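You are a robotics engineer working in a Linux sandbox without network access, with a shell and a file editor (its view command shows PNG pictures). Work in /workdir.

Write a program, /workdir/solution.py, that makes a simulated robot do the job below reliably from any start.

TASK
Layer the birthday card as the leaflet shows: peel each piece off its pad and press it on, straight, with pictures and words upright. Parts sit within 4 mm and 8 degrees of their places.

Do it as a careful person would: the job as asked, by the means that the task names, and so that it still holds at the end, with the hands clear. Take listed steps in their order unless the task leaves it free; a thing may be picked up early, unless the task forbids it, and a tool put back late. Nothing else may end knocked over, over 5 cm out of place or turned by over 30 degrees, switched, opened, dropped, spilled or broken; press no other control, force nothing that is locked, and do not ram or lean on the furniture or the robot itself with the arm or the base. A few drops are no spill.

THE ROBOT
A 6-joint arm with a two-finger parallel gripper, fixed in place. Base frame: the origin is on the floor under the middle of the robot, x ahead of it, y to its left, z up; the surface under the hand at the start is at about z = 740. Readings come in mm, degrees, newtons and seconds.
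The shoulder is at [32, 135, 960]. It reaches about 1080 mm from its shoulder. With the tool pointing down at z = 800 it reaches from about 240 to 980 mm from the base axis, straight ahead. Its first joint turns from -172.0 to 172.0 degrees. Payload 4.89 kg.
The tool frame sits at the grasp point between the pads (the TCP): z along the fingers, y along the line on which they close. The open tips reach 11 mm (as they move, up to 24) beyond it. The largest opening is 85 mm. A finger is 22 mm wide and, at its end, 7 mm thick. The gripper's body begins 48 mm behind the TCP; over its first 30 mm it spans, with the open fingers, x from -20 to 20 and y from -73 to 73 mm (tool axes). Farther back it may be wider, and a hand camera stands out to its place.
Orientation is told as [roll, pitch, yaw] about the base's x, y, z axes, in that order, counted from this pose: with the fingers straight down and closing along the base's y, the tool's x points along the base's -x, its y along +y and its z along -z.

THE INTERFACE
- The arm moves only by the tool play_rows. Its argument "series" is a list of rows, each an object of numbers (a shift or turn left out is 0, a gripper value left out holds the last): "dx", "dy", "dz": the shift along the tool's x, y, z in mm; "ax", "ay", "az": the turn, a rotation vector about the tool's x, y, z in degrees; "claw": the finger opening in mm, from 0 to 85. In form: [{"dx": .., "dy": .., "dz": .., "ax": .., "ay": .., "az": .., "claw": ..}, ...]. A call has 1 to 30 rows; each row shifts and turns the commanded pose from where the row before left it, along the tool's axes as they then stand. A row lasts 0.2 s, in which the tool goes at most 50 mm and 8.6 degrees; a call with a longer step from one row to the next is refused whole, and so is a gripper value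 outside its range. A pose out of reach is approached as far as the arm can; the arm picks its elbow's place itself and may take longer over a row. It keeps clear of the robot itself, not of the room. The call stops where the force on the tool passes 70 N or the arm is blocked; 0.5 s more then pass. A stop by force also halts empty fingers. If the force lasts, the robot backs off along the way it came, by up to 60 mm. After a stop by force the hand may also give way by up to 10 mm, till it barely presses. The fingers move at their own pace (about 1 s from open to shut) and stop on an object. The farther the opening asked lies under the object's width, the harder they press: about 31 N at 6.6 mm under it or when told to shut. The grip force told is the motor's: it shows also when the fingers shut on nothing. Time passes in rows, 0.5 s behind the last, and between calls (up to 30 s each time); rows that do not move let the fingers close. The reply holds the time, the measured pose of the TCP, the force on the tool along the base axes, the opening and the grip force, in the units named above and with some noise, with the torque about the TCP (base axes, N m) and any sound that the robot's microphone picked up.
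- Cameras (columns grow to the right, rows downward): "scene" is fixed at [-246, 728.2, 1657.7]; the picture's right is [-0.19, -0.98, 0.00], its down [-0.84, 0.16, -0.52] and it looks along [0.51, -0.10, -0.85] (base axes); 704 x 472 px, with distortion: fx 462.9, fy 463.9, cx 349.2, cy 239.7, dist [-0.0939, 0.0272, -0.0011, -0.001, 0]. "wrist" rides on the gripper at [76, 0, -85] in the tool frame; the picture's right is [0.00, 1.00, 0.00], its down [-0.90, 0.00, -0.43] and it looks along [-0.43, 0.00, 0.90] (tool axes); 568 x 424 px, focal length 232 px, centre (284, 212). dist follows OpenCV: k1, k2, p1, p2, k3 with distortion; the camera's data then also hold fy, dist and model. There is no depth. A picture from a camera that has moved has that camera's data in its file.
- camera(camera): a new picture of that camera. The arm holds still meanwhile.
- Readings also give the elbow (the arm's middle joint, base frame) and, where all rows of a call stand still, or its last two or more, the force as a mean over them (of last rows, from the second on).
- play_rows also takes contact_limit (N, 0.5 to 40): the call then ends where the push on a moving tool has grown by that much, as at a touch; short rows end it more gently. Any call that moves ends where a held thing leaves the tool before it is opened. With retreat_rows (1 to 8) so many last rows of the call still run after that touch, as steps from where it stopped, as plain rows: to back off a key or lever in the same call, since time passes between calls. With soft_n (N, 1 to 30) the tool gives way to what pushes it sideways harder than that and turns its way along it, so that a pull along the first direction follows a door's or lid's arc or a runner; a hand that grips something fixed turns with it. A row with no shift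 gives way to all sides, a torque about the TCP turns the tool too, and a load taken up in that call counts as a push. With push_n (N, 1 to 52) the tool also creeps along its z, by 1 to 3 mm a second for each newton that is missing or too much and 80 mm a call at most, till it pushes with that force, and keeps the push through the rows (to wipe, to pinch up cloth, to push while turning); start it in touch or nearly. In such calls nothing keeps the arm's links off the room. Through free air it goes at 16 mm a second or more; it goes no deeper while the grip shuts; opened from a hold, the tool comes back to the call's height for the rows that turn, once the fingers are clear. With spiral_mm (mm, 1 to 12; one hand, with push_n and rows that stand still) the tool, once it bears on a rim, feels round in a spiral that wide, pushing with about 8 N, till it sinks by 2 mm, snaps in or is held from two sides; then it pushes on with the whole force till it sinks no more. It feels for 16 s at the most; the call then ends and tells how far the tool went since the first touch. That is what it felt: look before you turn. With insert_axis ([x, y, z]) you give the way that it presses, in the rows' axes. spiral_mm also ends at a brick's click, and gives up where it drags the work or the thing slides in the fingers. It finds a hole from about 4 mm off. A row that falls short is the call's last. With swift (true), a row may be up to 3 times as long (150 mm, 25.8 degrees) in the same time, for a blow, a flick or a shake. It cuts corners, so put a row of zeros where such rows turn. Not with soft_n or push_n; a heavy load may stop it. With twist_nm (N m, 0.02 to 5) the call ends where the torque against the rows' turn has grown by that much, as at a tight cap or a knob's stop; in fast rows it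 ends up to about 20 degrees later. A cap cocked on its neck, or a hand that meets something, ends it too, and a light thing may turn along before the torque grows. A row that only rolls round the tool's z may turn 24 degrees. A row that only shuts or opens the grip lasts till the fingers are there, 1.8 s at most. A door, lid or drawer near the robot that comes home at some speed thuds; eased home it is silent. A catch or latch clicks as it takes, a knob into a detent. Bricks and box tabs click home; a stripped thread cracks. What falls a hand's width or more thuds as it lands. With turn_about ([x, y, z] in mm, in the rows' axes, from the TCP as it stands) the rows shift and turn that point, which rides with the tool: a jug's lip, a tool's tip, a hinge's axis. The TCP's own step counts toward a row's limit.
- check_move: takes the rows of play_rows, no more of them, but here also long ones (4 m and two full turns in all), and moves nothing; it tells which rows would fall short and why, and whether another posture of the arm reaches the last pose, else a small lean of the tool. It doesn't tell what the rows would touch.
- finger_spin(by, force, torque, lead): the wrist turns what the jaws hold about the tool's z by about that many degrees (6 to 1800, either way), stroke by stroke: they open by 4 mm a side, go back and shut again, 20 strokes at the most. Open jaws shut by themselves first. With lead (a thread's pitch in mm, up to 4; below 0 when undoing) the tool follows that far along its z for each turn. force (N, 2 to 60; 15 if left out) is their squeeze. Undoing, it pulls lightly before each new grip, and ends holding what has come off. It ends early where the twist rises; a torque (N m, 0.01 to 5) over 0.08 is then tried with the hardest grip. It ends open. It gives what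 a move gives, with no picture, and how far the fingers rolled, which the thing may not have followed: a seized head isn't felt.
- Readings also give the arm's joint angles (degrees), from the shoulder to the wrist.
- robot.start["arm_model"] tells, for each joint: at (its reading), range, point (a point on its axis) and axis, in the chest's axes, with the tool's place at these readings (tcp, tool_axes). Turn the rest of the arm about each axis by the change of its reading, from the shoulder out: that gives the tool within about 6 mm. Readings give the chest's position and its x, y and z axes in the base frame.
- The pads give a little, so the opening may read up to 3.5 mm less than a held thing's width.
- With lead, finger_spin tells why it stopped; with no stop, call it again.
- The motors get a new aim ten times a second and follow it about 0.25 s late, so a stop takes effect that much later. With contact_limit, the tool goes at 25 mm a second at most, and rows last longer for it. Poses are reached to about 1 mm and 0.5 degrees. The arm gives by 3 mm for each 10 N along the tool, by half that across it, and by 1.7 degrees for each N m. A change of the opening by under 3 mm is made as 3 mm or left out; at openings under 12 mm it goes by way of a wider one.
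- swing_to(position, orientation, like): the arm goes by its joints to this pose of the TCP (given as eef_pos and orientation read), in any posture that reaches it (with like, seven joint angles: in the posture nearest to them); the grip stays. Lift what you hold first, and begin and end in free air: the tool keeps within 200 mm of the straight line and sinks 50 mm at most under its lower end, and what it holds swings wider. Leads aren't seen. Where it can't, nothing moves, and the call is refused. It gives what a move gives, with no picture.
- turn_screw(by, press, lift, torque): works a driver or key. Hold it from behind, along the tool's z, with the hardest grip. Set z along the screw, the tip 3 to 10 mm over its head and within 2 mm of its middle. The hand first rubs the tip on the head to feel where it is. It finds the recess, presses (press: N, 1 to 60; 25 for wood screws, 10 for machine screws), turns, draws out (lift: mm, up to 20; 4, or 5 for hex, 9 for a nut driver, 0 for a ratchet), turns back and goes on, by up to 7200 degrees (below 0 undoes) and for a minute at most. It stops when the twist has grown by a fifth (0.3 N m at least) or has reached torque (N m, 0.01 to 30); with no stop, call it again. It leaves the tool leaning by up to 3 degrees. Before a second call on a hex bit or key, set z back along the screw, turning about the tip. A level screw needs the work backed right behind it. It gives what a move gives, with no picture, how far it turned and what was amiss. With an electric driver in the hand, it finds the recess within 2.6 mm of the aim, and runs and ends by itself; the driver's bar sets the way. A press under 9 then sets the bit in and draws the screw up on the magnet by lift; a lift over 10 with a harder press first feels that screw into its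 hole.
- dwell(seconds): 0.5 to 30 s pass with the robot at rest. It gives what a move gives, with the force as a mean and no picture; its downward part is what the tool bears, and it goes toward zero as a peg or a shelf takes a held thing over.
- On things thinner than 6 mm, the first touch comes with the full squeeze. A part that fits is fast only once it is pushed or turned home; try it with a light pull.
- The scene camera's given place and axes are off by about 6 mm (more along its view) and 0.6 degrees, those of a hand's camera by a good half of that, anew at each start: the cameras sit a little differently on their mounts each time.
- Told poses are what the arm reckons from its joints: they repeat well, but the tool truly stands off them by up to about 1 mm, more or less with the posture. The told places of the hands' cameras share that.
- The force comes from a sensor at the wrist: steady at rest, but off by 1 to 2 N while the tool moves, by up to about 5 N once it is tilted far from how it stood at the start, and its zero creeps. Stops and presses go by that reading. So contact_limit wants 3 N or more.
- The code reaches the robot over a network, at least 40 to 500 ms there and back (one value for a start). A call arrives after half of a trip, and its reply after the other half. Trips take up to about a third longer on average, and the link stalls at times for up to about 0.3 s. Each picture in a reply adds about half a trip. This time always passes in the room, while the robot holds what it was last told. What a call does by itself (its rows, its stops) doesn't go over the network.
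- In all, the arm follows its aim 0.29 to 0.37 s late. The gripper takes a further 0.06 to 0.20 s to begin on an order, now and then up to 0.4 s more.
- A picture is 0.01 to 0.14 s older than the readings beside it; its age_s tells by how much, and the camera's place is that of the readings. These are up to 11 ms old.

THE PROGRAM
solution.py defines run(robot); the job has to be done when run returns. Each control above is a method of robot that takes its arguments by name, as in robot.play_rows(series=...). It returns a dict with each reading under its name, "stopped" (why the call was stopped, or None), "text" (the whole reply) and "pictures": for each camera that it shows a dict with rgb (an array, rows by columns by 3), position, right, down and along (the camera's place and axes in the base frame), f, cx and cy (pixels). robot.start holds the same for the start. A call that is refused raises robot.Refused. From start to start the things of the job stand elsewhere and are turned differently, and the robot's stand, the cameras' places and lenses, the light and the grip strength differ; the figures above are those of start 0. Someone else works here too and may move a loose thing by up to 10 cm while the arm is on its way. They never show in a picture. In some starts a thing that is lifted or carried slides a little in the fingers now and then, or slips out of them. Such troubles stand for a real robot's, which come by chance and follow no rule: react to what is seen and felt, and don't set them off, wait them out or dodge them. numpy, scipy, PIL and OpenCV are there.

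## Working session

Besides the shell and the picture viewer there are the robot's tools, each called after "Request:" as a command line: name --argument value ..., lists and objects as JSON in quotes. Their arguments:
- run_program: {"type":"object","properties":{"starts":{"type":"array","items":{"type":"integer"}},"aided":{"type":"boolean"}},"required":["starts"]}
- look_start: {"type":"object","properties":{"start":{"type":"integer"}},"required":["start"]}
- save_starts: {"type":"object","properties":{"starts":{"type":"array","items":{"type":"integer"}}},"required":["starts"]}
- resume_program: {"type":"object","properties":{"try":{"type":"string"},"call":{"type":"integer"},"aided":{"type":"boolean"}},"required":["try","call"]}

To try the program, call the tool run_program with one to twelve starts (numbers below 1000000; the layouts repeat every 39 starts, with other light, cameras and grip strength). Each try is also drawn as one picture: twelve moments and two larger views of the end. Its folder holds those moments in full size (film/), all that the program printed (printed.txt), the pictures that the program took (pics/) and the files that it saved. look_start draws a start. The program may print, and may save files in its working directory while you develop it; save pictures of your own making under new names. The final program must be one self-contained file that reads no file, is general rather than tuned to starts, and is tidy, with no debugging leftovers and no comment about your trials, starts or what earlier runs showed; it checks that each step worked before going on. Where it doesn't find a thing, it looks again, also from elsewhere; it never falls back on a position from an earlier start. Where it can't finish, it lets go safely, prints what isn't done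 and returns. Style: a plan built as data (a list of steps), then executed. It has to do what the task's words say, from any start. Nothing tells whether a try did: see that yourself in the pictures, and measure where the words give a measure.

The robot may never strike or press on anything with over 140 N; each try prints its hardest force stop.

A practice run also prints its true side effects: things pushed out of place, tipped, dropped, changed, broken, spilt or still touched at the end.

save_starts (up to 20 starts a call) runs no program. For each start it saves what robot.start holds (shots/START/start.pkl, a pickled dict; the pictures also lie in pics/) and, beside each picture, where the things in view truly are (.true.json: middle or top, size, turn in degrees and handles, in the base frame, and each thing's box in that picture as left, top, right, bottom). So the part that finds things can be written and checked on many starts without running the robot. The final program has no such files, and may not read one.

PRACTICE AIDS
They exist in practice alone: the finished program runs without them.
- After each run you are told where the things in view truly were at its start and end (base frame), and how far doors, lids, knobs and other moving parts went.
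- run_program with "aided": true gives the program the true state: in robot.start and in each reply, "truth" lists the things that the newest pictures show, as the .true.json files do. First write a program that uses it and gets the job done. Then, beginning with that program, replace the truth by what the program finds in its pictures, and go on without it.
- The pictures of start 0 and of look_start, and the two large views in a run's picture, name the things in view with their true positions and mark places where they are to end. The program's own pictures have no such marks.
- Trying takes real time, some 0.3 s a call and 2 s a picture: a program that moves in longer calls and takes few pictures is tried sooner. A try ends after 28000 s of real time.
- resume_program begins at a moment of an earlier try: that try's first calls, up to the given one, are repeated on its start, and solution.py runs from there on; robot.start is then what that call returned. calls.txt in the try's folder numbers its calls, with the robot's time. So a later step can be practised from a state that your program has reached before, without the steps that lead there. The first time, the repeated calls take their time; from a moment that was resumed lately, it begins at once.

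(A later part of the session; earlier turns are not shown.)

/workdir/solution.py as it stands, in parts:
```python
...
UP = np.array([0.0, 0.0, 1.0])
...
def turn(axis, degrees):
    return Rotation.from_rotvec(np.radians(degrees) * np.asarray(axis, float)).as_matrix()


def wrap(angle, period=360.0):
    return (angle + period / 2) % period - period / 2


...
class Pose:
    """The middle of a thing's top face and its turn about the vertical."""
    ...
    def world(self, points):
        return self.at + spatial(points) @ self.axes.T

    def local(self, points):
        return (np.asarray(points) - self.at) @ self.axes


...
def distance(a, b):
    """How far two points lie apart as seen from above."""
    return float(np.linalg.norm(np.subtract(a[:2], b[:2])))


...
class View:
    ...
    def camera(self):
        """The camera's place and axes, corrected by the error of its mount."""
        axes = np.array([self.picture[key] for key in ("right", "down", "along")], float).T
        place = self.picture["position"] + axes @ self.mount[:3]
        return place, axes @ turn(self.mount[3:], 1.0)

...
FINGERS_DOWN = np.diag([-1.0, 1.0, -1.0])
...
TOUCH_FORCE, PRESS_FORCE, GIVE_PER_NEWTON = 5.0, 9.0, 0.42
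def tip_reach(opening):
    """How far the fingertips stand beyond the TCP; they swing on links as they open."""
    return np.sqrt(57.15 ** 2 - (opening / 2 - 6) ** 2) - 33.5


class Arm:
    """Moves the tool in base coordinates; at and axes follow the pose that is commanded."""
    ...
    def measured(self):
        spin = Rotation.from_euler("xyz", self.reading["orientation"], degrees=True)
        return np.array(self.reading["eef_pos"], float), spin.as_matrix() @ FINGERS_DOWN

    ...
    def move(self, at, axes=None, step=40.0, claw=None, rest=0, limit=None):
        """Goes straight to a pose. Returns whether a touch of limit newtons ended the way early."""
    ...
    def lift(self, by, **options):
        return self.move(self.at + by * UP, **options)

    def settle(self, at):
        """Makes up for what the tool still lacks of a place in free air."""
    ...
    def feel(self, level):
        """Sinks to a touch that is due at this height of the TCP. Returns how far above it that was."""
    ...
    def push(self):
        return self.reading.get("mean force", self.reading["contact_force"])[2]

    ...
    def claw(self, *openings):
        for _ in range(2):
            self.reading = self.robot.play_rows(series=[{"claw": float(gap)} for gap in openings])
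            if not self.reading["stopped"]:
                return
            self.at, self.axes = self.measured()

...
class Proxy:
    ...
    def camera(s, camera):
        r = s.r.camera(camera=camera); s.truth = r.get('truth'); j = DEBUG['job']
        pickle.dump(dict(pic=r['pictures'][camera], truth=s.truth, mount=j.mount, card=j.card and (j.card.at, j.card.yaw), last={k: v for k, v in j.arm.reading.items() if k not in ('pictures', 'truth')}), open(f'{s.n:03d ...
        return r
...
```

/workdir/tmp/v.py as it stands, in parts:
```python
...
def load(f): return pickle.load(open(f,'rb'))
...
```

```bash
cd /workdir && cat src/70_plan.py src/90_dev.py src/91_test.py src/make.sh
```

```text
# The plan.

TRIES = 6


@dataclass(frozen=True)
class Step:
    action: Callable
    part: Part = None


def make_plan(parts):
    plan = [Step(Job.find_card), Step(Job.calibrate), Step(Job.survey)]
    for part in parts:
        fixing = (Job.press_held, Job.release) if part.kind.depth < 0 else (Job.release, Job.press)
        actions = (Job.locate, Job.peel, Job.carry, Job.lower, *fixing, Job.confirm)
        plan += [Step(action, part) for action in actions]
    return plan


def execute(job, plan):
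    """Takes the steps in order. After one that fails, the steps of its part begin again."""
    index, failures = 0, Counter()
    while index < len(plan):
        step = plan[index]
        try:
            DEBUG['step'](job, step)  # DEV
            step.action(job, *([step.part] if step.part else []))
            index += 1
        except (Trouble, job.robot.Refused) as trouble:
            print(f"{step.action.__name__} failed on {step.part or 'the kit'}: {trouble}")
            failures[step.part] += 1
            if failures[step.part] == TRIES:
                return
            job.let_go()
            index = [other.part for other in plan].index(step.part)


def run(robot):
    job = Job(robot)
    DEBUG['job'] = job  # DEV
    for stage in (lambda: execute(job, make_plan(job.parts)), job.withdraw):
        try:
            stage()
        except (Trouble, robot.Refused) as trouble:
            print(f"The hand could not get clear: {trouble}")
    left = [str(part) for part in job.parts if not part.done]
    print("Not done: " + "; ".join(left) if left else "The card is finished.")


# ---- dev hooks (never in the final file)
import pickle, re, time
_run = run
class Proxy:
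    def __init__(s, r): s.r = r; s.start = r.start; s.Refused = r.Refused; s.truth = r.start.get('truth'); s.n = 0; s.tag = ''; s.hook = None
    def check_move(s, **k): return s.r.check_move(**k)
    def play_rows(s, **k):
        r = s.hook(s, k) if s.hook else None
        r = r or s.r.play_rows(**k); s.truth = r.get('truth') or s.truth; return r
    def camera(s, camera):
        r = s.r.camera(camera=camera); s.truth = r.get('truth'); j = DEBUG['job']
        pickle.dump(dict(pic=r['pictures'][camera], truth=s.truth, mount=j.mount, card=j.card and (j.card.at, j.card.yaw), last={k: v for k, v in j.arm.reading.items() if k not in ('pictures', 'truth')}), open(f'{s.n:03d}_{s.tag}.pkl', 'wb')); s.n += 1
        return r
def fmt(x):
    if isinstance(x, (float, np.floating)): return '%.2f' % x if abs(x) < 1 else '%.1f' % x
    if isinstance(x, (list, tuple, np.ndarray)): return '[' + ' '.join(fmt(y) for y in x) + ']'
    return str(x)
def log(*a):
    t = ' '.join(fmt(x) for x in a); open('log.txt', 'a').write(t + '\n')
    if str(a[0]).isupper(): print(DEBUG['robot'].tag, t)
def true_of(part, at):
    T = [t for t in DEBUG['robot'].truth or [] if part.kind.name.split()[0] in t['name']]
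    return min(T, key=lambda t: distance(t['centre'], at)) if T else None
def seen(tag, job, part, score, pose):
    t = true_of(part, pose.at); p = job.place(part)
    log(tag, 'pic', DEBUG['robot'].n - 1, score, 'vs place', p.local(pose.at), wrap(pose.yaw - p.yaw), *(('vs truth', (pose.at - t['centre']) @ job.card.axes, wrap(pose.yaw - t['yaw']), 'tilt', t['tilt']) if t else ()))
def step(job, st):
    r = DEBUG['robot']; r.tag = st.action.__name__ + ('_%d' % job.parts.index(st.part) if st.part else ''); log('--', r.tag, st.part or '', job.arm.reading['t'], 'cpu', time.process_time())
    if 'inject' in globals(): inject(job, st)
def run(robot):
    DEBUG.update(robot=Proxy(robot), log=log, seen=seen, step=step)
    if 'before' in globals(): before()
    _run(DEBUG['robot'])
    if 'after' in globals(): after(DEBUG['job'])
def after(job):
    DEBUG['robot'].tag = 'end'; job.look(job.card.at, job.card.yaw + 90, 200)
#!/bin/bash
# make.sh dev -> solution.py with DEV lines and hooks; make.sh final -> clean solution.py; always tmp/sol.py (dev)
cd /workdir
cat src/[1-8]*.py > tmp/sol.py
if [ "$1" = dev ]; then cat src/[1-9]*.py > solution.py; fi
if [ "$1" = final ]; then cat src/[1-8]*.py | grep -v '# DEV$' > solution.py; fi
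```

```bash
cd /workdir && ls runs/024_start31 | head -80; cat runs/024_start31/printed.txt | cut -c1-250 | head -40; cut -c1-260 runs/024_start31/log.txt | head -120
```

```text
000_find_card.pkl
001_find_card.pkl
002_calibrate.pkl
003_calibrate.pkl
004_calibrate.pkl
005_calibrate.pkl
006_survey.pkl
007_survey.pkl
008_survey.pkl
009_locate_0.pkl
010_carry_0.pkl
011_release_0.pkl
012_confirm_0.pkl
013_locate_1.pkl
014_locate_1.pkl
015_locate_1.pkl
016_locate_1.pkl
017_locate_1.pkl
018_carry_1.pkl
019_carry_1.pkl
020_carry_1.pkl
021_carry_1.pkl
022_carry_1.pkl
023_carry_1.pkl
024_carry_1.pkl
025_carry_1.pkl
026_carry_1.pkl
027_carry_1.pkl
028_carry_1.pkl
029_carry_1.pkl
030_carry_1.pkl
031_carry_1.pkl
032_carry_1.pkl
033_locate_1.pkl
034_locate_1.pkl
035_locate_1.pkl
036_locate_1.pkl
037_locate_1.pkl
038_locate_1.pkl
039_locate_1.pkl
040_locate_1.pkl
041_locate_1.pkl
042_locate_1.pkl
043_locate_1.pkl
044_locate_1.pkl
045_locate_1.pkl
046_locate_1.pkl
047_locate_1.pkl
048_locate_1.pkl
049_locate_1.pkl
050_locate_1.pkl
051_locate_1.pkl
052_locate_1.pkl
053_locate_1.pkl
054_locate_1.pkl
055_locate_1.pkl
056_locate_1.pkl
057_locate_1.pkl
058_locate_1.pkl
059_locate_1.pkl
060_locate_1.pkl
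061_locate_1.pkl
062_locate_1.pkl
063_locate_1.pkl
064_locate_1.pkl
065_locate_1.pkl
066_locate_1.pkl
067_locate_1.pkl
068_locate_1.pkl
069_locate_1.pkl
070_locate_1.pkl
071_locate_1.pkl
072_locate_1.pkl
073_locate_1.pkl
074_locate_1.pkl
075_locate_1.pkl
076_locate_1.pkl
077_locate_1.pkl
078_end.pkl
calls.txt
carry failed on the floral mat for (0, 12): it slipped out of the fingers
peel failed on the floral mat for (0, 12): the fingers didn't close on it
carry failed on the floral mat for (0, 12): the arm was stopped: stopped in row 16: the arm was blocked (forearm on something outside); the commanded pose is now the measured one
locate failed on the floral mat for (0, 12): the arm was stopped: stopped in row 16: the arm was blocked (forearm on something outside); the commanded pose is now the measured one
locate failed on the floral mat for (0, 12): the arm was stopped: stopped in row 16: the arm was blocked (forearm on something outside); the commanded pose is now the measured one
locate failed on the floral mat for (0, 12): the arm was stopped: stopped in row 16: the arm was blocked (forearm on something outside); the commanded pose is now the measured one
Not done: the floral mat for (0, 12); the floral mat for (-56, 12); the dandelion tile for (56, 12); the dandelion tile for (0, 12); the dandelion tile for (-56, 12); the purple butterfly for (-56, 6); the mug for (0, 12); the yellow butterfly for (5
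-- find_card  0.00 cpu 0.37
-- calibrate  3.2 cpu 2.4
stop stopped in row 13: the force on the tool changed by as much  [576.2 330.2 784.3]
level [576.0 330.4 762.3] 761.4 [1.1 -2.2 5.2 0.45 -0.54 -0.34]
-- survey  25.6 cpu 2.5
sight floral mat [[0.47 [68.2 34.1] 0.00] [0.91 [-174.7 -14.8] 0.00] [0.91 [-256.8 -15.1] 0.00]]
sight floral mat [[0.47 [68.2 34.1] 0.00] [0.91 [-174.7 -14.8] 0.00] [0.92 [-338.8 -15.1] 0.00]]
sight floral mat [[0.47 [68.2 34.1] 0.00] [0.91 [-174.7 -14.8] 0.00] [0.91 [-174.8 -14.6] 0.00]]
sight dandelion tile [[0.33 [72.2 38.1] 179.7] [0.82 [-174.7 84.2] 0.00] [0.86 [-174.8 84.4] 0.00]]
sight dandelion tile [[0.33 [72.2 38.1] 179.7] [0.35 [63.3 41.2] 89.8] [0.90 [-256.8 84.4] 0.00]]
sight dandelion tile [[0.33 [72.2 38.1] 179.7] [0.35 [63.3 41.2] 89.8] [0.83 [-338.8 84.4] 0.00]]
sight purple butterfly [[0.76 [175.2 84.6] 0.00] [0.72 [174.8 85.2] 0.00] [0.15 [-22.3 -72.3] -73.2]]
sight mug [[0.71 [255.2 84.1] 1.2] [0.30 [-184.8 -6.4] -16.5] [0.30 [-73.9 -47.2] 74.3]]
sight yellow butterfly [[0.83 [335.2 85.1] 0.00] [0.36 [174.8 85.2] 0.00] [0.29 [-120.3 144.3] -169.8]]
sight foil strip [[0.33 [105.7 27.1] 89.6] [0.94 [-74.7 144.2] 0.00] [0.88 [-75.3 144.9] 0.48]]
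sight sentiment strip [[0.75 [75.7 144.6] 0.52] [0.71 [74.8 145.2] 0.00] [0.44 [-1.2 -75.7] 0.00]]
sight bow [[0.84 [315.1 -15.0] 0.00] [0.22 [92.4 -10.9] -84.4] [0.22 [-17.8 -67.3] 7.0]]
sight rose [[0.87 [175.2 -15.4] 0.00] [0.81 [175.3 -14.8] 0.00] [0.29 [-331.8 97.4] 0.00]]
sight rose [[0.89 [235.2 -15.4] 0.00] [0.63 [231.3 -15.3] 0.00] [0.29 [-331.8 97.4] 0.00]]
-- locate_0 the floral mat for (56, 12) 34.0 cpu 14.1
locate pic 9 0.96 vs place [-230.7 -27.3 3.0] 0.00 vs truth [-0.06 0.65 2.4] 0.02 tilt 0
-- peel_0 the floral mat for (56, 12) 49.2 cpu 14.3
hold [0.00 [0.00 0.00 12.7] 56 68.0] tilt 0.00
grip 56.0 17.1 [0.35 0.04 0.09]
-- carry_0 the floral mat for (56, 12) 57.8 cpu 14.3
card [58 58 0.09] [0.00 0.03 0.00]
hand pic 10 0.71 vs place [0.15 2.0 27.2] -0.01 vs truth [-0.22 1.0 2.6] 0.00 tilt 0
-- lower_0 the floral mat for (56, 12) 61.2 cpu 14.4
stop stopped in row 11: the force on the tool changed by as much  [588.4 274.8 780.9]
lower 0.29 [0.35 0.42 0.29]
-- release_0 the floral mat for (56, 12) 70.1 cpu 14.4
card [57 57 0.12] [0.00 -0.04 0.00]
laid pic 11 0.70 vs place [-0.00 1.5 0.00] 0.00 vs truth [0.62 1.5 2.4] 0.01 tilt 0
-- press_0 the floral mat for (56, 12) 73.3 cpu 14.5
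stop stopped in row 8: the force on the tool changed by as much a [589.4 274.6 789.1]
press 0.19 9.2 4.4
exit 1.4
-- confirm_0 the floral mat for (56, 12) 87.4 cpu 14.6
card [89 89 0.07] [0.44 -0.35 0.00]
check pic 12 0.76 vs place [-0.50 1.5 0.00] 0.00 vs truth [0.57 1.2 2.4] 0.02 tilt 0
-- locate_1 the floral mat for (0, 12) 88.8 cpu 14.8
locate pic 13 0.96 vs place [-257.2 -26.3 3.0] 0.00 vs truth [-0.14 1.3 2.4] 0.02 tilt 0
-- peel_1 the floral mat for (0, 12) 91.8 cpu 14.9
hold [0.00 [0.00 0.00 12.7] 56 68.0] tilt 0.00
grip 56.0 16.9 [0.13 -0.44 -0.41]
-- carry_1 the floral mat for (0, 12) 102.3 cpu 14.9
stop stopped in row 14: the held thing left the tool; the command [587.4 329.2 805.2]
-- locate_1 the floral mat for (0, 12) 105.9 cpu 14.9
locate pic 14 0.52 vs place [-14.8 1.2 27.1] 90.0 vs truth [5.3 1.9 29.5] 90.1 tilt 0
locate pic 15 0.53 vs place [-13.3 -4.8 27.1] 90.0 vs truth [6.8 -4.1 29.5] 90.1 tilt 0
card [95 95 0.07] [-0.23 0.18 0.00]
-- peel_1 the floral mat for (0, 12) 115.0 cpu 15.4
hold [2.8 [0.00 0.00 15.5] 56 68.0] tilt 0.00
grip 50.4 0.60 [0.10 0.32 0.69]
-- locate_1 the floral mat for (0, 12) 130.3 cpu 15.4
locate pic 17 0.75 vs place [-17.1 -0.12 0.00] 0.01 vs truth [-0.29 0.70 2.4] 0.00 tilt 0
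-- peel_1 the floral mat for (0, 12) 133.7 cpu 15.6
hold [2.8 [0.00 0.00 15.5] 56 68.0] tilt 0.00
grip 56.0 17.2 [-0.40 0.31 0.39]
-- carry_1 the floral mat for (0, 12) 145.8 cpu 15.6
card [0 0 0] None
stop stopped in row 16: the arm was blocked (forearm on something [477.2 -201.7 1089.2]
stop stopped in row 27: the force on the tool changed by as much  [479.4 -198.6 765.8]
stop stopped in row 4: the force on the tool changed by as much a [479.4 -198.7 765.8]
-- locate_1 the floral mat for (0, 12) 272.0 cpu 28.1
locate pic 33 0.21 vs place [-7.3 17.0 23.5] -0.09 vs truth [331.5 44.9 22.9] -0.10 tilt 0
stop stopped in row 16: the arm was blocked (forearm on something [476.6 -192.9 1089.6]
-- locate_1 the floral mat for (0, 12) 324.5 cpu 42.8
locate pic 48 0.17 vs place [-55.4 -15.4 23.5] -0.09 vs truth [283.5 12.5 22.9] -0.10 tilt 0
stop stopped in row 16: the arm was blocked (forearm on something [478.0 -191.8 1089.1]
-- locate_1 the floral mat for (0, 12) 375.4 cpu 55.7
locate pic 63 0.22 vs place [-11.3 17.0 23.5] -0.09 vs truth [327.5 44.9 22.9] -0.10 tilt 0
stop stopped in row 16: the arm was blocked (forearm on something [475.7 -191.9 1090.2]
```

View /workdir/runs/024_start31/film.png

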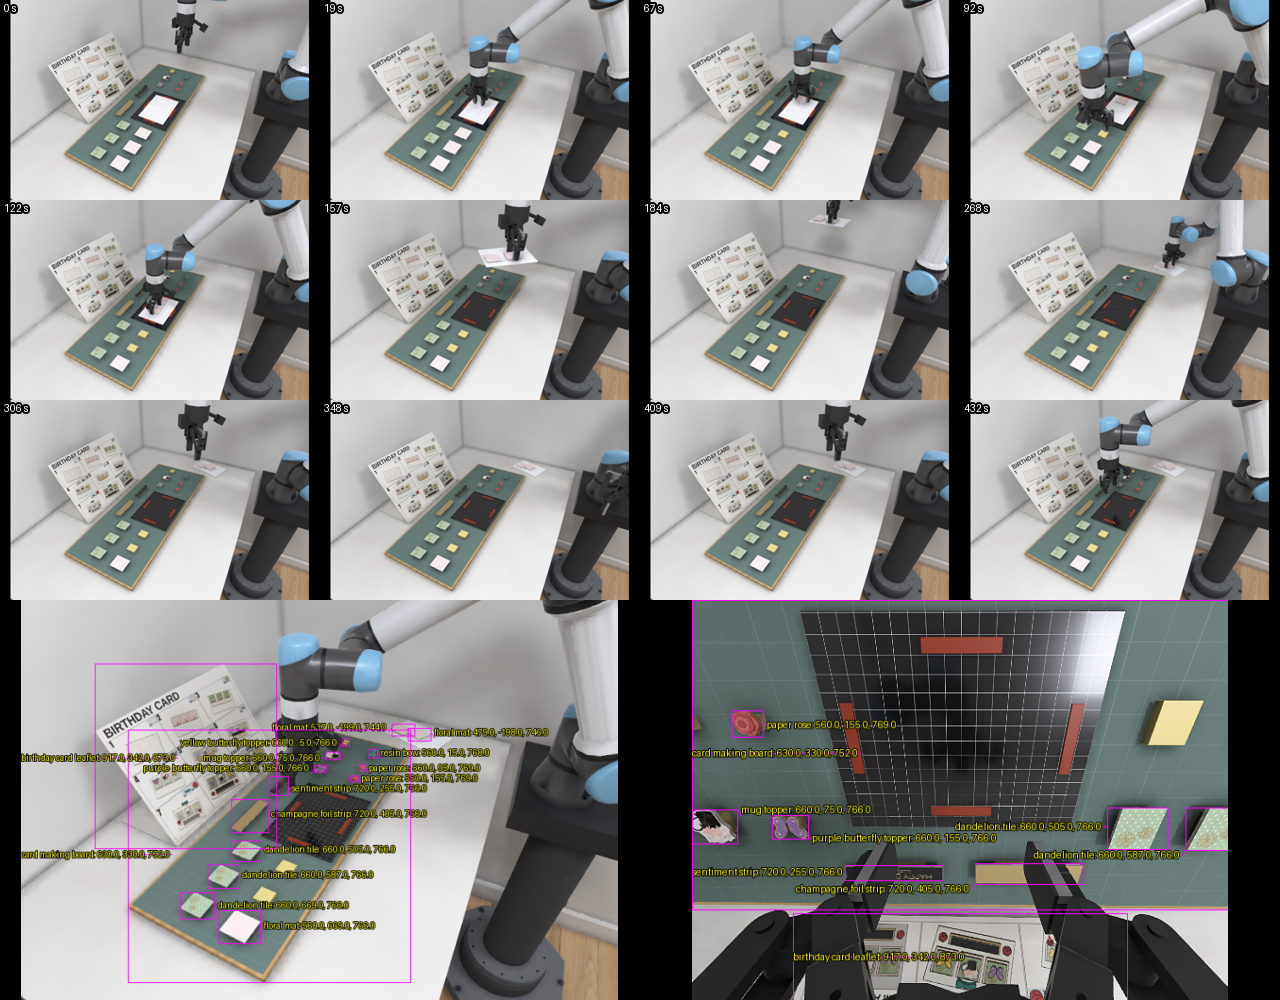

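```bash
cd /workdir; sed -n 55,110p runs/024_start31/calls.txt | cut -c1-220; ls runs; ls tmp; cat tmp/v.py; cat tmp/pushtest.py | head -80
```

```text
55 97.7 s play_rows
56 98.9 s play_rows
57 100.3 s play_rows
58 102.3 s play_rows
59 105.9 s play_rows
60 107.5 s play_rows
61 107.6 s camera
62 111.2 s play_rows
63 111.3 s camera
64 115.0 s play_rows
65 115.1 s camera
66 118.7 s play_rows
67 119.9 s play_rows
68 121.5 s play_rows
69 122.7 s play_rows
70 123.9 s play_rows
71 125.1 s play_rows
72 126.6 s play_rows
73 128.3 s play_rows
74 130.3 s play_rows
75 133.7 s play_rows
76 133.8 s camera
77 135.5 s play_rows
78 136.7 s play_rows
79 138.3 s play_rows
80 139.5 s play_rows
81 140.7 s play_rows
82 141.9 s play_rows
83 143.7 s play_rows
84 145.8 s play_rows
85 147.0 s play_rows
86 147.1 s camera
87 147.3 s camera
88 151.8 s play_rows
89 151.9 s camera
90 154.0 s play_rows
91 156.2 s play_rows
92 156.3 s camera
93 157.3 s camera
94 160.4 s play_rows
95 160.5 s camera
96 165.5 s play_rows
97 165.6 s camera
98 166.8 s camera
99 171.9 s play_rows
100 172.0 s camera
101 175.1 s play_rows
102 175.2 s camera
103 176.2 s camera
104 179.3 s play_rows
105 179.4 s camera
106 183.1 s play_rows
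107 183.2 s camera
108 184.2 s camera
109 187.9 s play_rows
110 188.0 s camera
002_start1
004_start30
005_start30
006_start30
007_start23
008_start23
009_start1
009_start10
009_start30
010_start10
011_start1
012_start10
013_start1
014_start30
014_start7
015_start10
015_start30
016_start1
017_start10
018_start0
018_start14
018_start15
018_start16
018_start27
018_start31
019_start14
020_start14
021_start0
021_start31
022_start14
023_start31
024_start14
024_start31
a.py
above.png
above_raw.png
aided1.py
aided2.py
b.py
base.py
base2.py
c.py
card.png
cardo.png
crop.py
judge.py
leaf.png
leaf.py
m0.png
m12.png
m24.png
m36.png
mounts.pkl
o.png
op.png
pieces.png
pushtest.py
reach.py
sol.py
t_board.py
t_cal.py
t_gain.py
t_match.py
tilttest.py
v.py
import pickle,glob,numpy as np,cv2
def load(f): return pickle.load(open(f,'rb'))
def proj(p,X):
    d=np.asarray(X,float)-p['position'];z=d@p['along']
    return np.stack([p['cx']+p['f']*(d@p['right'])/z,p['cy']+p['f']*(d@p['down'])/z],-1)
def ortho(p,c,u,v,w,h,s):
    a=(np.arange(int(w*s))+.5)/s-w/2;b=h/2-(np.arange(int(h*s))+.5)/s
    X=np.array(c,float)+a[None,:,None]*np.array(u)+b[:,None,None]*np.array(v)
    m=proj(p,X).astype(np.float32)
    return cv2.remap(p['rgb'],m[...,0],m[...,1],cv2.INTER_CUBIC)
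def save(n,im): cv2.imwrite(n,np.ascontiguousarray(im[...,::-1]) if im.ndim==3 else im)
def grid(g,n):
    g=list(g)
    while len(g)%n: g.append(g[0]*0)
    return np.vstack([np.hstack(g[i:i+n]) for i in range(0,len(g),n)])
import pickle
import numpy as np
from scipy.spatial.transform import Rotation as Rot
DOWN=np.diag([-1.,1.,-1.])
def rot_of(o): return Rot.from_euler('xyz',o,degrees=True).as_matrix()@DOWN
def reach(w): return np.sqrt(57.15**2-(w/2-6)**2)-33.5
class Arm:
    def __init__(s,robot):
        s.r=robot; s.last=robot.start; s.n=0; s.p,s.R=s.pose()
    def pose(s): return np.array(s.last['eef_pos'],float),rot_of(s.last['orientation'])
    def rows(s,p,R,step=45,claw=None):
        p0,R0=s.p,s.R
        rv=Rot.from_matrix(R0.T@R).as_rotvec()
        n=int(max(1,np.ceil(np.linalg.norm(p-p0)/step),np.ceil(np.degrees(np.linalg.norm(rv))/8)))
        out=[]
        for i in range(n):
            Ri=R0@Rot.from_rotvec(rv*i/n).as_matrix()
            d=Ri.T@(p-p0)/n; a=np.degrees(rv)/n
            row=dict(zip(('dx','dy','dz','ax','ay','az'),map(float,(*d,*a))))
            if claw is not None: row['claw']=float(claw)
            out.append(row)
        return out
    def play(s,rows,tag='',**kw):
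        for i in range(0,len(rows),30):
            s.last=s.r.play_rows(series=rows[i:i+30],**kw)
            l=s.last
            ex={k:v for k,v in l.items() if k not in ('t','eef_pos','orientation','contact_force','torque','opening','grasp_force','stopped','text','pictures','truth','joint angles','elbow','chest position','chest axes','mean force') and 'joints allow' not in k and 'stopped in' not in k}
            if tag or ex: print(tag,'t',l['t'],'cmd',s.p.round(1),l['eef_pos'],l['orientation'],'F',l.get('mean force',l['contact_force']),'op',l['opening'],l['grasp_force'],(l['stopped'] or '')[:45],ex or '')
            if l['stopped']: break
        return s.last
    def go(s,p,R=None,step=45,claw=None,tag='',rest=0,**kw):
        p=np.array(p,float); R=s.R if R is None else R
        rows=s.rows(p,R,step,claw)+[{'dz':0}]*rest; p0=s.p; s.p,s.R=p,R
        l=s.play(rows,tag,**kw)
        if l['stopped'] and 'measured one' in l['stopped']: s.p,s.R=s.pose()
        elif l['stopped']:
            d=(p-p0)/np.linalg.norm(p-p0); s.p=p0+d*(d@(s.pose()[0]-p0))
        elif abs(l['contact_force'][2])<2.5:
            pm,Rm=s.pose(); s.p=(s.p+pm)/2; s.R=s.R@Rot.from_rotvec(Rot.from_matrix(s.R.T@Rm).as_rotvec()*.3).as_matrix()
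        return l
    def up(s,dz,**kw): return s.go(s.p+[0,0,dz],**kw)
    def pic(s,name,**meta):
        r=s.r.camera(camera='wrist'); s.truth=r.get('truth')
        pickle.dump(dict(pic=r['pictures']['wrist'],last={k:v for k,v in s.last.items() if k not in('pictures','truth')},truth=r.get('truth'),**meta),open(f'{s.n:02d}_{name}.pkl','wb')); s.n+=1
    def ok(s,p,R):
        r=s.r.check_move(series=s.rows(p,R,200)[:30]); return 'would fall short' not in r
def run(robot):
    a=Arm(robot); a.pic('x')
    f=[t for t in a.truth if 'blank' in t['name']][0]
    y=f['yaw']; u=np.array([np.cos(np.radians(y)),np.sin(np.radians(y)),0]); v=np.array([-u[1],u[0],0])
    c=np.array(f['centre']); c[2]=0
    P=lambda a,b,z: c+a*u+b*v+[0,0,z]
    B=lambda d: np.round([d@u,d@v,d[2]]).astype(int).tolist()
    def near(name,p): return min([t for t in a.last['truth'] if name in t['name']],key=lambda t:np.linalg.norm((t['centre']-p)[:2]))
    R=rot_of([0,0,y])
    for name,at,d,half,z in [('rose',(-73,-41),1,10,764.5),('rose',(73,-41),1,10,764.5),('bow',(0,52),-1,8,765),('sent',(0,-41),1,9.5,766.5),('purple',(-56,6),1,13,770.5),('mug',(0,12),1,19.5,770.5),('yellow',(56,6),1,13,770.5)]:
        s=P(at[0],at[1]-d*(half+9),z+reach(0))
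        a.go(s+[0,0,20],R,claw=0); a.go(s,step=5,rest=1); out=[]
        for i in range(12):
            a.go(a.p+d*v*1.5,rest=3); F=a.last.get('mean force',a.last['contact_force'])
            out.append((round(float(np.array(F)@v),1),B(np.array(near(name,a.p)['centre'])-P(*at,0))[1]))
            if abs(out[-1][0])>7 or abs(out[-1][1])>4: break
        t=near(name,a.p); print(name,out,t['tilt'],B(np.array(near('blank',a.p)['centre'])-c))
        a.go(a.p-d*v*5,step=3); a.up(20)
```

```bash
cd /workdir && python3 -c "
import sys; sys.path.insert(0,'tmp')
import pickle, glob, numpy as np, cv2
fs=sorted(glob.glob('runs/024_start31/*.pkl'))
ims=[pickle.load(open(fs[i],'rb'))['pic']['rgb'] for i in (12,14,15,16,17,18)]
g=np.vstack([np.hstack(ims[:3]),np.hstack(ims[3:])]); cv2.imwrite('tmp/a.png',g[...,::-1])
d=pickle.load(open(fs[17],'rb'))
for t in d['truth']: print(t)
"
```

```text
{'name': 'floral mat', 'centre': [588.0, 275.0, 763.0], 'size': [50.0, 56.0, 4.0], 'yaw': -90.0, 'tilt': 0, 'foot_top_z': [761.0, 765.0]}
{'name': 'dandelion tile', 'centre': [660.0, 505.0, 766.0], 'size': [42.0, 48.0, 4.0], 'yaw': -90.0, 'tilt': 0, 'foot_top_z': [764.0, 768.0]}
{'name': 'floral mat', 'centre': [587.0, 347.0, 763.0], 'size': [50.0, 56.0, 4.0], 'yaw': -90.0, 'tilt': 0, 'foot_top_z': [761.0, 765.0]}
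{'name': 'dandelion tile', 'centre': [660.0, 587.0, 766.0], 'size': [42.0, 48.0, 4.0], 'yaw': -90.0, 'tilt': 0, 'foot_top_z': [764.0, 768.0]}
{'name': 'floral mat', 'centre': [560.0, 669.0, 766.0], 'size': [50.0, 56.0, 4.0], 'yaw': -90.0, 'tilt': 0, 'foot_top_z': [764.0, 768.0]}
{'name': 'dandelion tile', 'centre': [660.0, 669.0, 766.0], 'size': [42.0, 48.0, 4.0], 'yaw': -90.0, 'tilt': 0, 'foot_top_z': [764.0, 768.0]}
{'name': 'mug topper', 'centre': [660.0, 75.0, 766.0], 'size': [40.0, 39.0, 4.0], 'yaw': -90.0, 'tilt': 0, 'foot_top_z': [764.0, 768.0]}
{'name': 'purple butterfly topper', 'centre': [660.0, 155.0, 766.0], 'size': [32.0, 26.0, 4.0], 'yaw': -90.0, 'tilt': 0, 'foot_top_z': [764.0, 768.0]}
{'name': 'yellow butterfly topper', 'centre': [660.0, -5.0, 766.0], 'size': [32.0, 26.0, 4.0], 'yaw': -90.0, 'tilt': 0, 'foot_top_z': [764.0, 768.0]}
{'name': 'champagne foil strip', 'centre': [720.0, 405.0, 766.0], 'size': [116.0, 26.0, 4.0], 'yaw': -90.0, 'tilt': 0, 'foot_top_z': [764.0, 768.0]}
{'name': 'sentiment strip', 'centre': [720.0, 255.0, 766.0], 'size': [108.0, 19.0, 4.0], 'yaw': -90.0, 'tilt': 0, 'foot_top_z': [764.0, 768.0]}
{'name': 'paper rose', 'centre': [560.0, 155.0, 769.0], 'size': [20.0, 20.0, 9.0], 'yaw': -90.0, 'tilt': 0, 'foot_top_z': [764.0, 773.0]}
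{'name': 'paper rose', 'centre': [560.0, 95.0, 769.0], 'size': [20.0, 20.0, 9.0], 'yaw': -90.0, 'tilt': 0, 'foot_top_z': [764.0, 773.0]}
{'name': 'resin bow', 'centre': [560.0, 15.0, 768.0], 'size': [39.0, 16.0, 8.0], 'yaw': -90.0, 'tilt': 0, 'foot_top_z': [764.0, 772.0]}
{'name': 'penciled card blank', 'centre': [575.0, 331.0, 760.0], 'size': [178.0, 127.0, 2.0], 'yaw': -90.0, 'tilt': 0, 'foot_top_z': [759.0, 761.0]}
{'name': 'card making board', 'centre': [630.0, 330.0, 752.0], 'size': [800.0, 320.0, 24.0], 'yaw': -90.0, 'tilt': 0, 'foot_top_z': [740.0, 764.0]}
```

View /workdir/tmp/a.png

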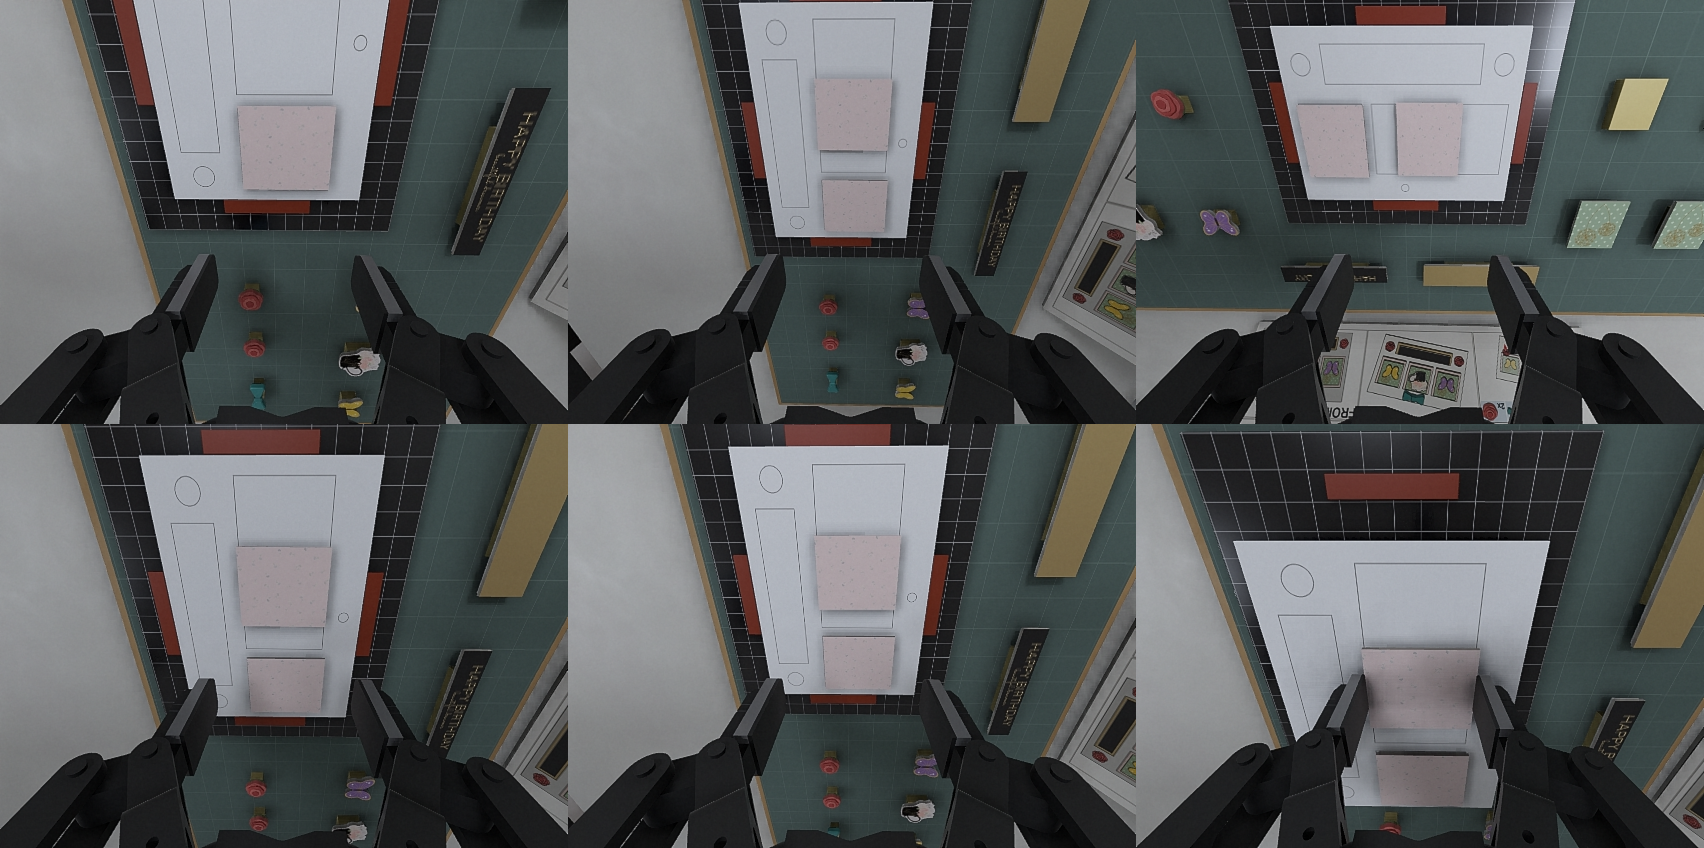

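```bash
cd /workdir && mkdir -p exp && cat > exp/lab.py <<'EOF'

# ---- lab harness (practice only, needs aided)
import pickle
def fmt(x):
    if isinstance(x, (float, np.floating)): return '%.2f' % x if abs(x) < 1 else '%.1f' % x
    if isinstance(x, (list, tuple, np.ndarray)): return '[' + ' '.join(fmt(y) for y in x) + ']'
    return str(x)
def P(*a): print(' '.join(fmt(x) for x in a))
class Lab:
    def __init__(s, robot):
        s.r = robot; s.a = Arm(robot); s.n = 0; s.T = None
    def begin(s, claw=70):
        s.a.lift(40, claw=claw); s.pic()
        b = s.t('board'); s.yaw = b['yaw']; s.card = Pose(Pose(np.array(b['centre']), b['yaw']).world([0, -55, 9.0]), b['yaw'])
    def pic(s, name=None):
        r = s.r.camera(camera='wrist'); s.T = r.get('truth'); s.a.reading = {**s.a.reading, 'truth': s.T}
        if name: pickle.dump(dict(pic=r['pictures']['wrist'], truth=s.T), open(f'{s.n:03d}_{name}.pkl', 'wb')); s.n += 1
        return r['pictures']['wrist']
    def t(s, name, near=None):
        T = [t for t in (s.a.reading.get('truth') or s.T) if name in t['name']]
        near = s.a.at if near is None else s.card.world(near)
        return min(T, key=lambda t: distance(t['centre'], near)) if T else None
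    def rel(s, name, near=None):
        t = s.t(name, near)
        return t and '%s(%.0f %.0f z%d y%.0f t%d)' % (name[:6], *s.card.local(t['centre'])[:2], t['foot_top_z'][0] - 761, wrap(t['yaw'] - s.yaw), t['tilt'])
    def F(s): return np.array(s.a.reading.get('mean force', s.a.reading['contact_force'])) @ s.card.axes
    def tcp(s): return s.card.local(s.a.measured()[0]) - tip_reach(s.a.reading['opening']) * UP
    def over(s, xy, z=120, yaw=0, claw=70):
        s.a.move(s.card.world([*xy, z]), turn(UP, s.yaw + yaw) @ FINGERS_DOWN, claw=claw, rest=1)
    def grab(s, name, near, width, tips, gturn=0, room=10):
        """tips: height of the fingertips over the card's face"""
        t = s.t(name, near); a = s.a; s.w = width
        at = np.r_[t['centre'][:2], 761.3 + tips + tip_reach(width)]; R = turn(UP, s.yaw + wrap(t['yaw'] - s.yaw, 180) + gturn) @ FINGERS_DOWN
        a.move(at + 25 * UP, R, claw=width + room, rest=2); a.move(at + 6 * UP, step=8); a.move(at, step=2.5, rest=1); a.settle(at)
        a.claw(width + 3, width - 3)
    def open(s): s.a.claw(s.w + 6); s.a.lift(25, step=6)
    def down(s, xy, tips, yaw=None):
        a = s.a; at = s.card.world([*xy, 0.3 + tips + tip_reach(s.w)]); R = None if yaw is None else turn(UP, s.yaw + yaw) @ FINGERS_DOWN
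        a.move(np.r_[at[:2], a.at[2]], R, step=20, rest=1); a.move(at + 4 * UP, step=5, rest=1); a.move(at, step=1.5, rest=1); a.settle(at)
    def press(s, xy, top, force=9.0, rest=5):
        a = s.a; at = s.card.world([*xy, top + tip_reach(5)])
        a.move(at + 20 * UP, claw=5, rest=3); a.move(at + 4 * UP, step=3, rest=3); idle = a.push(); e = a.feel(at[2])
        a.lift(-force * GIVE_PER_NEWTON, step=1.0, rest=rest); f = a.push() - idle
        a.move([*a.at[:2], at[2] + e + 1.6], step=1.5, rest=1); a.move(a.at + s.card.axes @ [3, 0, .3], step=1); a.lift(22, step=5)
        return f
EOF
cat > exp/mk.sh <<'EOF'
#!/bin/bash
cd /workdir; cat src/[1-8]*.py exp/lab.py exp/$1.py > solution.py
EOF
chmod +x exp/mk.sh
cat > exp/e1.py <<'EOF'
def run(robot):
    L = Lab(robot); a = L.a; L.begin(); L.over((0, 0)); L.pic()
    st = lambda tag: P(tag, L.rel('blank'), L.rel('floral'), 'F', L.F(), 'tq', np.array(a.reading['torque']) @ L.card.axes, 'tcp', L.tcp(), a.reading['grasp_force'])
    def lifttest(tag):
        z = a.at.copy(); a.lift(5, step=2, rest=3); st(tag + ' lifted'); a.move(z, step=2, rest=3); a.settle(z); st(tag + ' back')
    L.grab('floral', (-17, 12), 56, 0.8); st('gripped'); lifttest('fallen')
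    for i in range(6):
        a.move(a.at + L.card.axes @ [-1.5, 0, 0], rest=3); st('shear')
    lifttest('sheared')
    L.open(); L.over((0, 0)); L.pic(); st('open')
    xy = L.card.local(L.t('floral', (-20, 12))['centre'])[:2]
    P('press', L.press(xy, 4)); L.over((0, 0)); L.pic()
    L.grab('floral', (-17, 12), 56, 0.8); st('gripped'); lifttest('pressed')
    for i in range(6):
        a.move(a.at, turn(UP, 2) @ a.axes, rest=3); st('twist')
    lifttest('twisted')
    a.move(a.at, turn(UP, -12) @ a.axes, rest=3)
    L.open(); L.over((0, 0)); L.pic(); st('open')
    xy = L.card.local(L.t('floral', (-20, 12))['centre'])[:2]
    P('press', L.press(xy, 4)); L.over((0, 0)); L.pic()
    L.grab('floral', (-17, 12), 56, 0.8); st('gripped'); lifttest('pressed2')
    L.open()
EOF
exp/mk.sh e1
```

```text
(no output)
```

Request:
resume_program --try "024_start31" --call 59 --aided true

```text
start 31: the program ran to its end; ended at 228 s after 77 calls; force stops 0; side effects: none; picture: runs/025_start31/film.png
truly, at the start (base frame, mm): floral mat middle [560.0, 505.0, 766.0], turned -90.0 degrees; dandelion tile middle [660.0, 505.0, 766.0], turned -90.0 degrees; floral mat middle [560.0, 587.0, 766.0], turned -90.0 degrees; dandelion tile middle [660.0, 587.0, 766.0], turned -90.0 degrees; floral mat middle [560.0, 669.0, 766.0], turned -90.0 degrees; dandelion tile middle [660.0, 669.0, 766.0], turned -90.0 degrees; mug topper middle [660.0, 75.0, 766.0], turned -90.0 degrees; purple butterfly topper middle [660.0, 155.0, 766.0], turned -90.0 degrees; yellow butterfly topper middle [660.0, -5.0, 766.0], turned -90.0 degrees; champagne foil strip middle [720.0, 405.0, 766.0], turned -90.0 degrees; sentiment strip middle [720.0, 255.0, 766.0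], turned -90.0 degrees; paper rose middle [560.0, 155.0, 769.0], turned -90.0 degrees; paper rose middle [560.0, 95.0, 769.0], turned -90.0 degrees; resin bow middle [560.0, 15.0, 768.0], turned -90.0 degrees; penciled card blank middle [575.0, 330.0, 760.0], turned -90.0 degrees; card making board middle [630.0, 330.0, 752.0], turned -90.0 degrees
truly, at the end (base frame, mm): floral mat middle [588.0, 275.0, 763.0], turned -90.0 degrees; dandelion tile middle [660.0, 505.0, 766.0], turned -90.0 degrees; floral mat middle [587.0, 362.0, 763.0], turned -88.0 degrees; dandelion tile middle [660.0, 587.0, 766.0], turned -90.0 degrees; floral mat middle [560.0, 669.0, 766.0], turned -90.0 degrees; dandelion tile middle [660.0, 669.0, 766.0], turned -90.0 degrees; mug topper middle [660.0, 75.0, 766.0], turned -90.0 degrees; purple butterfly topper middle [660.0, 155.0, 766.0], turned -90.0 degrees; yellow butterfly topper middle [660.0, -5.0, 766.0], turned -90.0 degrees; champagne foil strip middle [720.0, 405.0, 766.0], turned -90.0 degrees; sentiment strip middle [720.0, 255.0, 766.0], turned -90.0 degrees; paper rose middle [560.0, 155.0, 769.0], turned -90.0 degrees; paper rose middle [560.0, 95.0, 769.0], turned -90.0 degrees; resin bow middle [560.0, 15.0, 768.0], turned -90.0 degrees; penciled card blank middle [575.0, 331.0, 760.0], turned -90.0 degrees; card making board middle [630.0, 330.0, 752.0], turned -90.0 degrees
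0.07 -0.01] tcp [-25.8 12.4 1.6] 18.0
shear blank(-1 0 z-2 y0 t0) floral(-28 12 z0 y0 t0) F [0.39 -0.41 0.04] tq [0.02 0.07 0.01] tcp [-27.4 11.8 1.6] 17.9
shear blank(-1 0 z-2 y0 t0) floral(-29 12 z0 y0 t0) F [0.43 -0.69 -0.03] tq [0.10 0.03 0.01] tcp [-28.8 12.0 1.5] 17.5
sheared lifted blank(-1 0 z-2 y0 t0) floral(-29 12 z5 y0 t0) F [0.15 -0.65 -0.70] tq [0.09 -0.01 0.01] tcp [-28.8 12.1 6.2] 17.8
sheared back blank(-1 0 z-2 y0 t0) floral(-29 12 z0 y0 t0) F [-0.00 -0.80 0.90] tq [0.13 0.03 0.02] tcp [-28.9 12.2 1.3] 17.8
open blank(-1 0 z-2 y0 t0) floral(-29 12 z0 y0 t0) F [-0.20 -0.30 -0.60] tq [0.05 -0.03 0.00] tcp [-0.70 -0.50 104.2] 0.00
press 9.0
gripped blank(-1 0 z-2 y0 t0) floral(-29 12 z0 y0 t0) F [0.20 -0.58 0.13] tq [0.04 -0.05 0.02] tcp [-29.1 12.0 0.95] 17.4
pressed lifted blank(-1 0 z3 y0 t0) floral(-29 12 z5 y0 t0) F [0.22 -0.45 -0.82] tq [0.08 0.04 0.00] tcp [-29.1 11.8 6.7] 17.1
pressed back blank(0 0 z-2 y0 t0) floral(-29 12 z0 y0 t0) F [0.70 -2.5 6.4] tq [0.14 0.01 0.08] tcp [-28.7 12.1 1.1] 17.7
twist blank(0 0 z-2 y1 t0) floral(-29 12 z0 y1 t0) F [0.70 -3.9 6.1] tq [-0.13 0.01 -0.39] tcp [-29.0 11.5 0.85] 17.3
twist blank(0 0 z-2 y1 t0) floral(-29 11 z0 y1 t0) F [-0.32 -4.2 6.0] tq [-0.15 -0.05 -0.86] tcp [-29.4 11.3 0.84] 18.0
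twist blank(0 0 z-2 y1 t0) floral(-29 11 z0 y1 t0) F [-0.53 -4.2 5.9] tq [-0.17 -0.04 -0.87] tcp [-29.6 11.5 0.61] 19.8
twist blank(0 0 z-2 y1 t0) floral(-29 11 z0 y1 t0) F [1.9 -5.0 6.0] tq [0.13 0.04 -1.1] tcp [-28.8 11.2 0.48] 20.3
twist blank(0 0 z-2 y1 t0) floral(-29 11 z0 y1 t0) F [2.0 -4.2 4.1] tq [0.12 0.02 -1.1] tcp [-28.1 11.4 0.46] 19.7
twist blank(0 0 z-2 y1 t0) floral(-30 13 z0 y15 t0) F [0.09 -0.46 4.5] tq [0.10 0.02 0.00] tcp [-29.1 12.5 0.31] 18.3
twisted lifted blank(0 0 z-2 y1 t0) floral(-31 12 z3 y13 t0) F [0.41 -0.40 -0.70] tq [0.04 -0.00 0.01] tcp [-29.1 12.7 4.0] 18.6
twisted back blank(0 0 z-2 y1 t0) floral(-31 12 z0 y12 t0) F [4.8 1.2 13.6] tq [-0.20 -0.09 0.02] tcp [-29.1 12.6 0.54] 18.5
open blank(0 0 z-2 y0 t0) floral(-32 12 z0 y2 t0) F [-0.10 -0.50 -0.60] tq [0.07 -0.00 -0.03] tcp [-0.10 0.20 104.0] 0.10
press 9.0
gripped blank(0 0 z-2 y0 t0) floral(-32 12 z0 y2 t0) F [0.04 -0.55 -0.04] tq [0.06 -0.00 0.04] tcp [-31.8 12.4 1.1] 17.8
pressed2 lifted blank(0 0 z3 y0 t0) floral(-32 12 z5 y2 t0) F [0.27 -0.74 -1.2] tq [0.07 0.05 0.00] tcp [-31.7 12.0 6.2] 17.6
pressed2 back blank(-1 0 z-2 y0 t0) floral(-32 12 z0 y2 t0) F [0.45 -0.93 -0.14] tq [0.13 0.07 0.01] tcp [-32.1 12.2 1.4] 17.0
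```

```bash
cd /workdir && head -12 runs/025_start31/printed.txt
```

```text
gripped blank(0 0 z-2 y0 t0) floral(-20 12 z0 y0 t0) F [-0.09 -0.52 0.42] tq [0.08 0.03 0.02] tcp [-20.0 11.8 1.3] 17.7
fallen lifted blank(0 0 z2 y0 t0) floral(-20 12 z4 y0 t0) F [0.11 -0.27 -0.67] tq [0.04 0.02 -0.01] tcp [-20.1 11.9 5.9] 17.9
fallen back blank(0 0 z-2 y0 t0) floral(-20 12 z0 y0 t0) F [0.11 -0.20 0.09] tq [0.04 0.01 0.01] tcp [-19.9 11.9 1.6] 17.6
shear blank(-1 0 z-2 y0 t0) floral(-21 12 z0 y0 t0) F [2.8 -0.50 0.72] tq [-0.01 0.02 0.03] tcp [-20.6 12.5 1.7] 17.3
shear blank(-1 0 z-2 y0 t0) floral(-21 12 z0 y0 t0) F [6.7 -0.34 1.3] tq [0.07 -0.00 0.05] tcp [-20.8 12.5 1.7] 17.8
shear blank(-1 0 z-2 y0 t0) floral(-25 12 z0 y0 t0) F [1.9 -0.20 0.32] tq [0.01 0.02 0.01] tcp [-24.6 12.1 1.5] 18.1
shear blank(-1 0 z-2 y0 t0) floral(-26 13 z0 y0 t0) F [0.51 -0.38 0.07] tq [0.06 0.07 -0.01] tcp [-25.8 12.4 1.6] 18.0
shear blank(-1 0 z-2 y0 t0) floral(-28 12 z0 y0 t0) F [0.39 -0.41 0.04] tq [0.02 0.07 0.01] tcp [-27.4 11.8 1.6] 17.9
shear blank(-1 0 z-2 y0 t0) floral(-29 12 z0 y0 t0) F [0.43 -0.69 -0.03] tq [0.10 0.03 0.01] tcp [-28.8 12.0 1.5] 17.5
sheared lifted blank(-1 0 z-2 y0 t0) floral(-29 12 z5 y0 t0) F [0.15 -0.65 -0.70] tq [0.09 -0.01 0.01] tcp [-28.8 12.1 6.2] 17.8
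sheared back blank(-1 0 z-2 y0 t0) floral(-29 12 z0 y0 t0) F [-0.00 -0.80 0.90] tq [0.13 0.03 0.02] tcp [-28.9 12.2 1.3] 17.8
open blank(-1 0 z-2 y0 t0) floral(-29 12 z0 y0 t0) F [-0.20 -0.30 -0.60] tq [0.05 -0.03 0.00] tcp [-0.70 -0.50 104.2] 0.00
```

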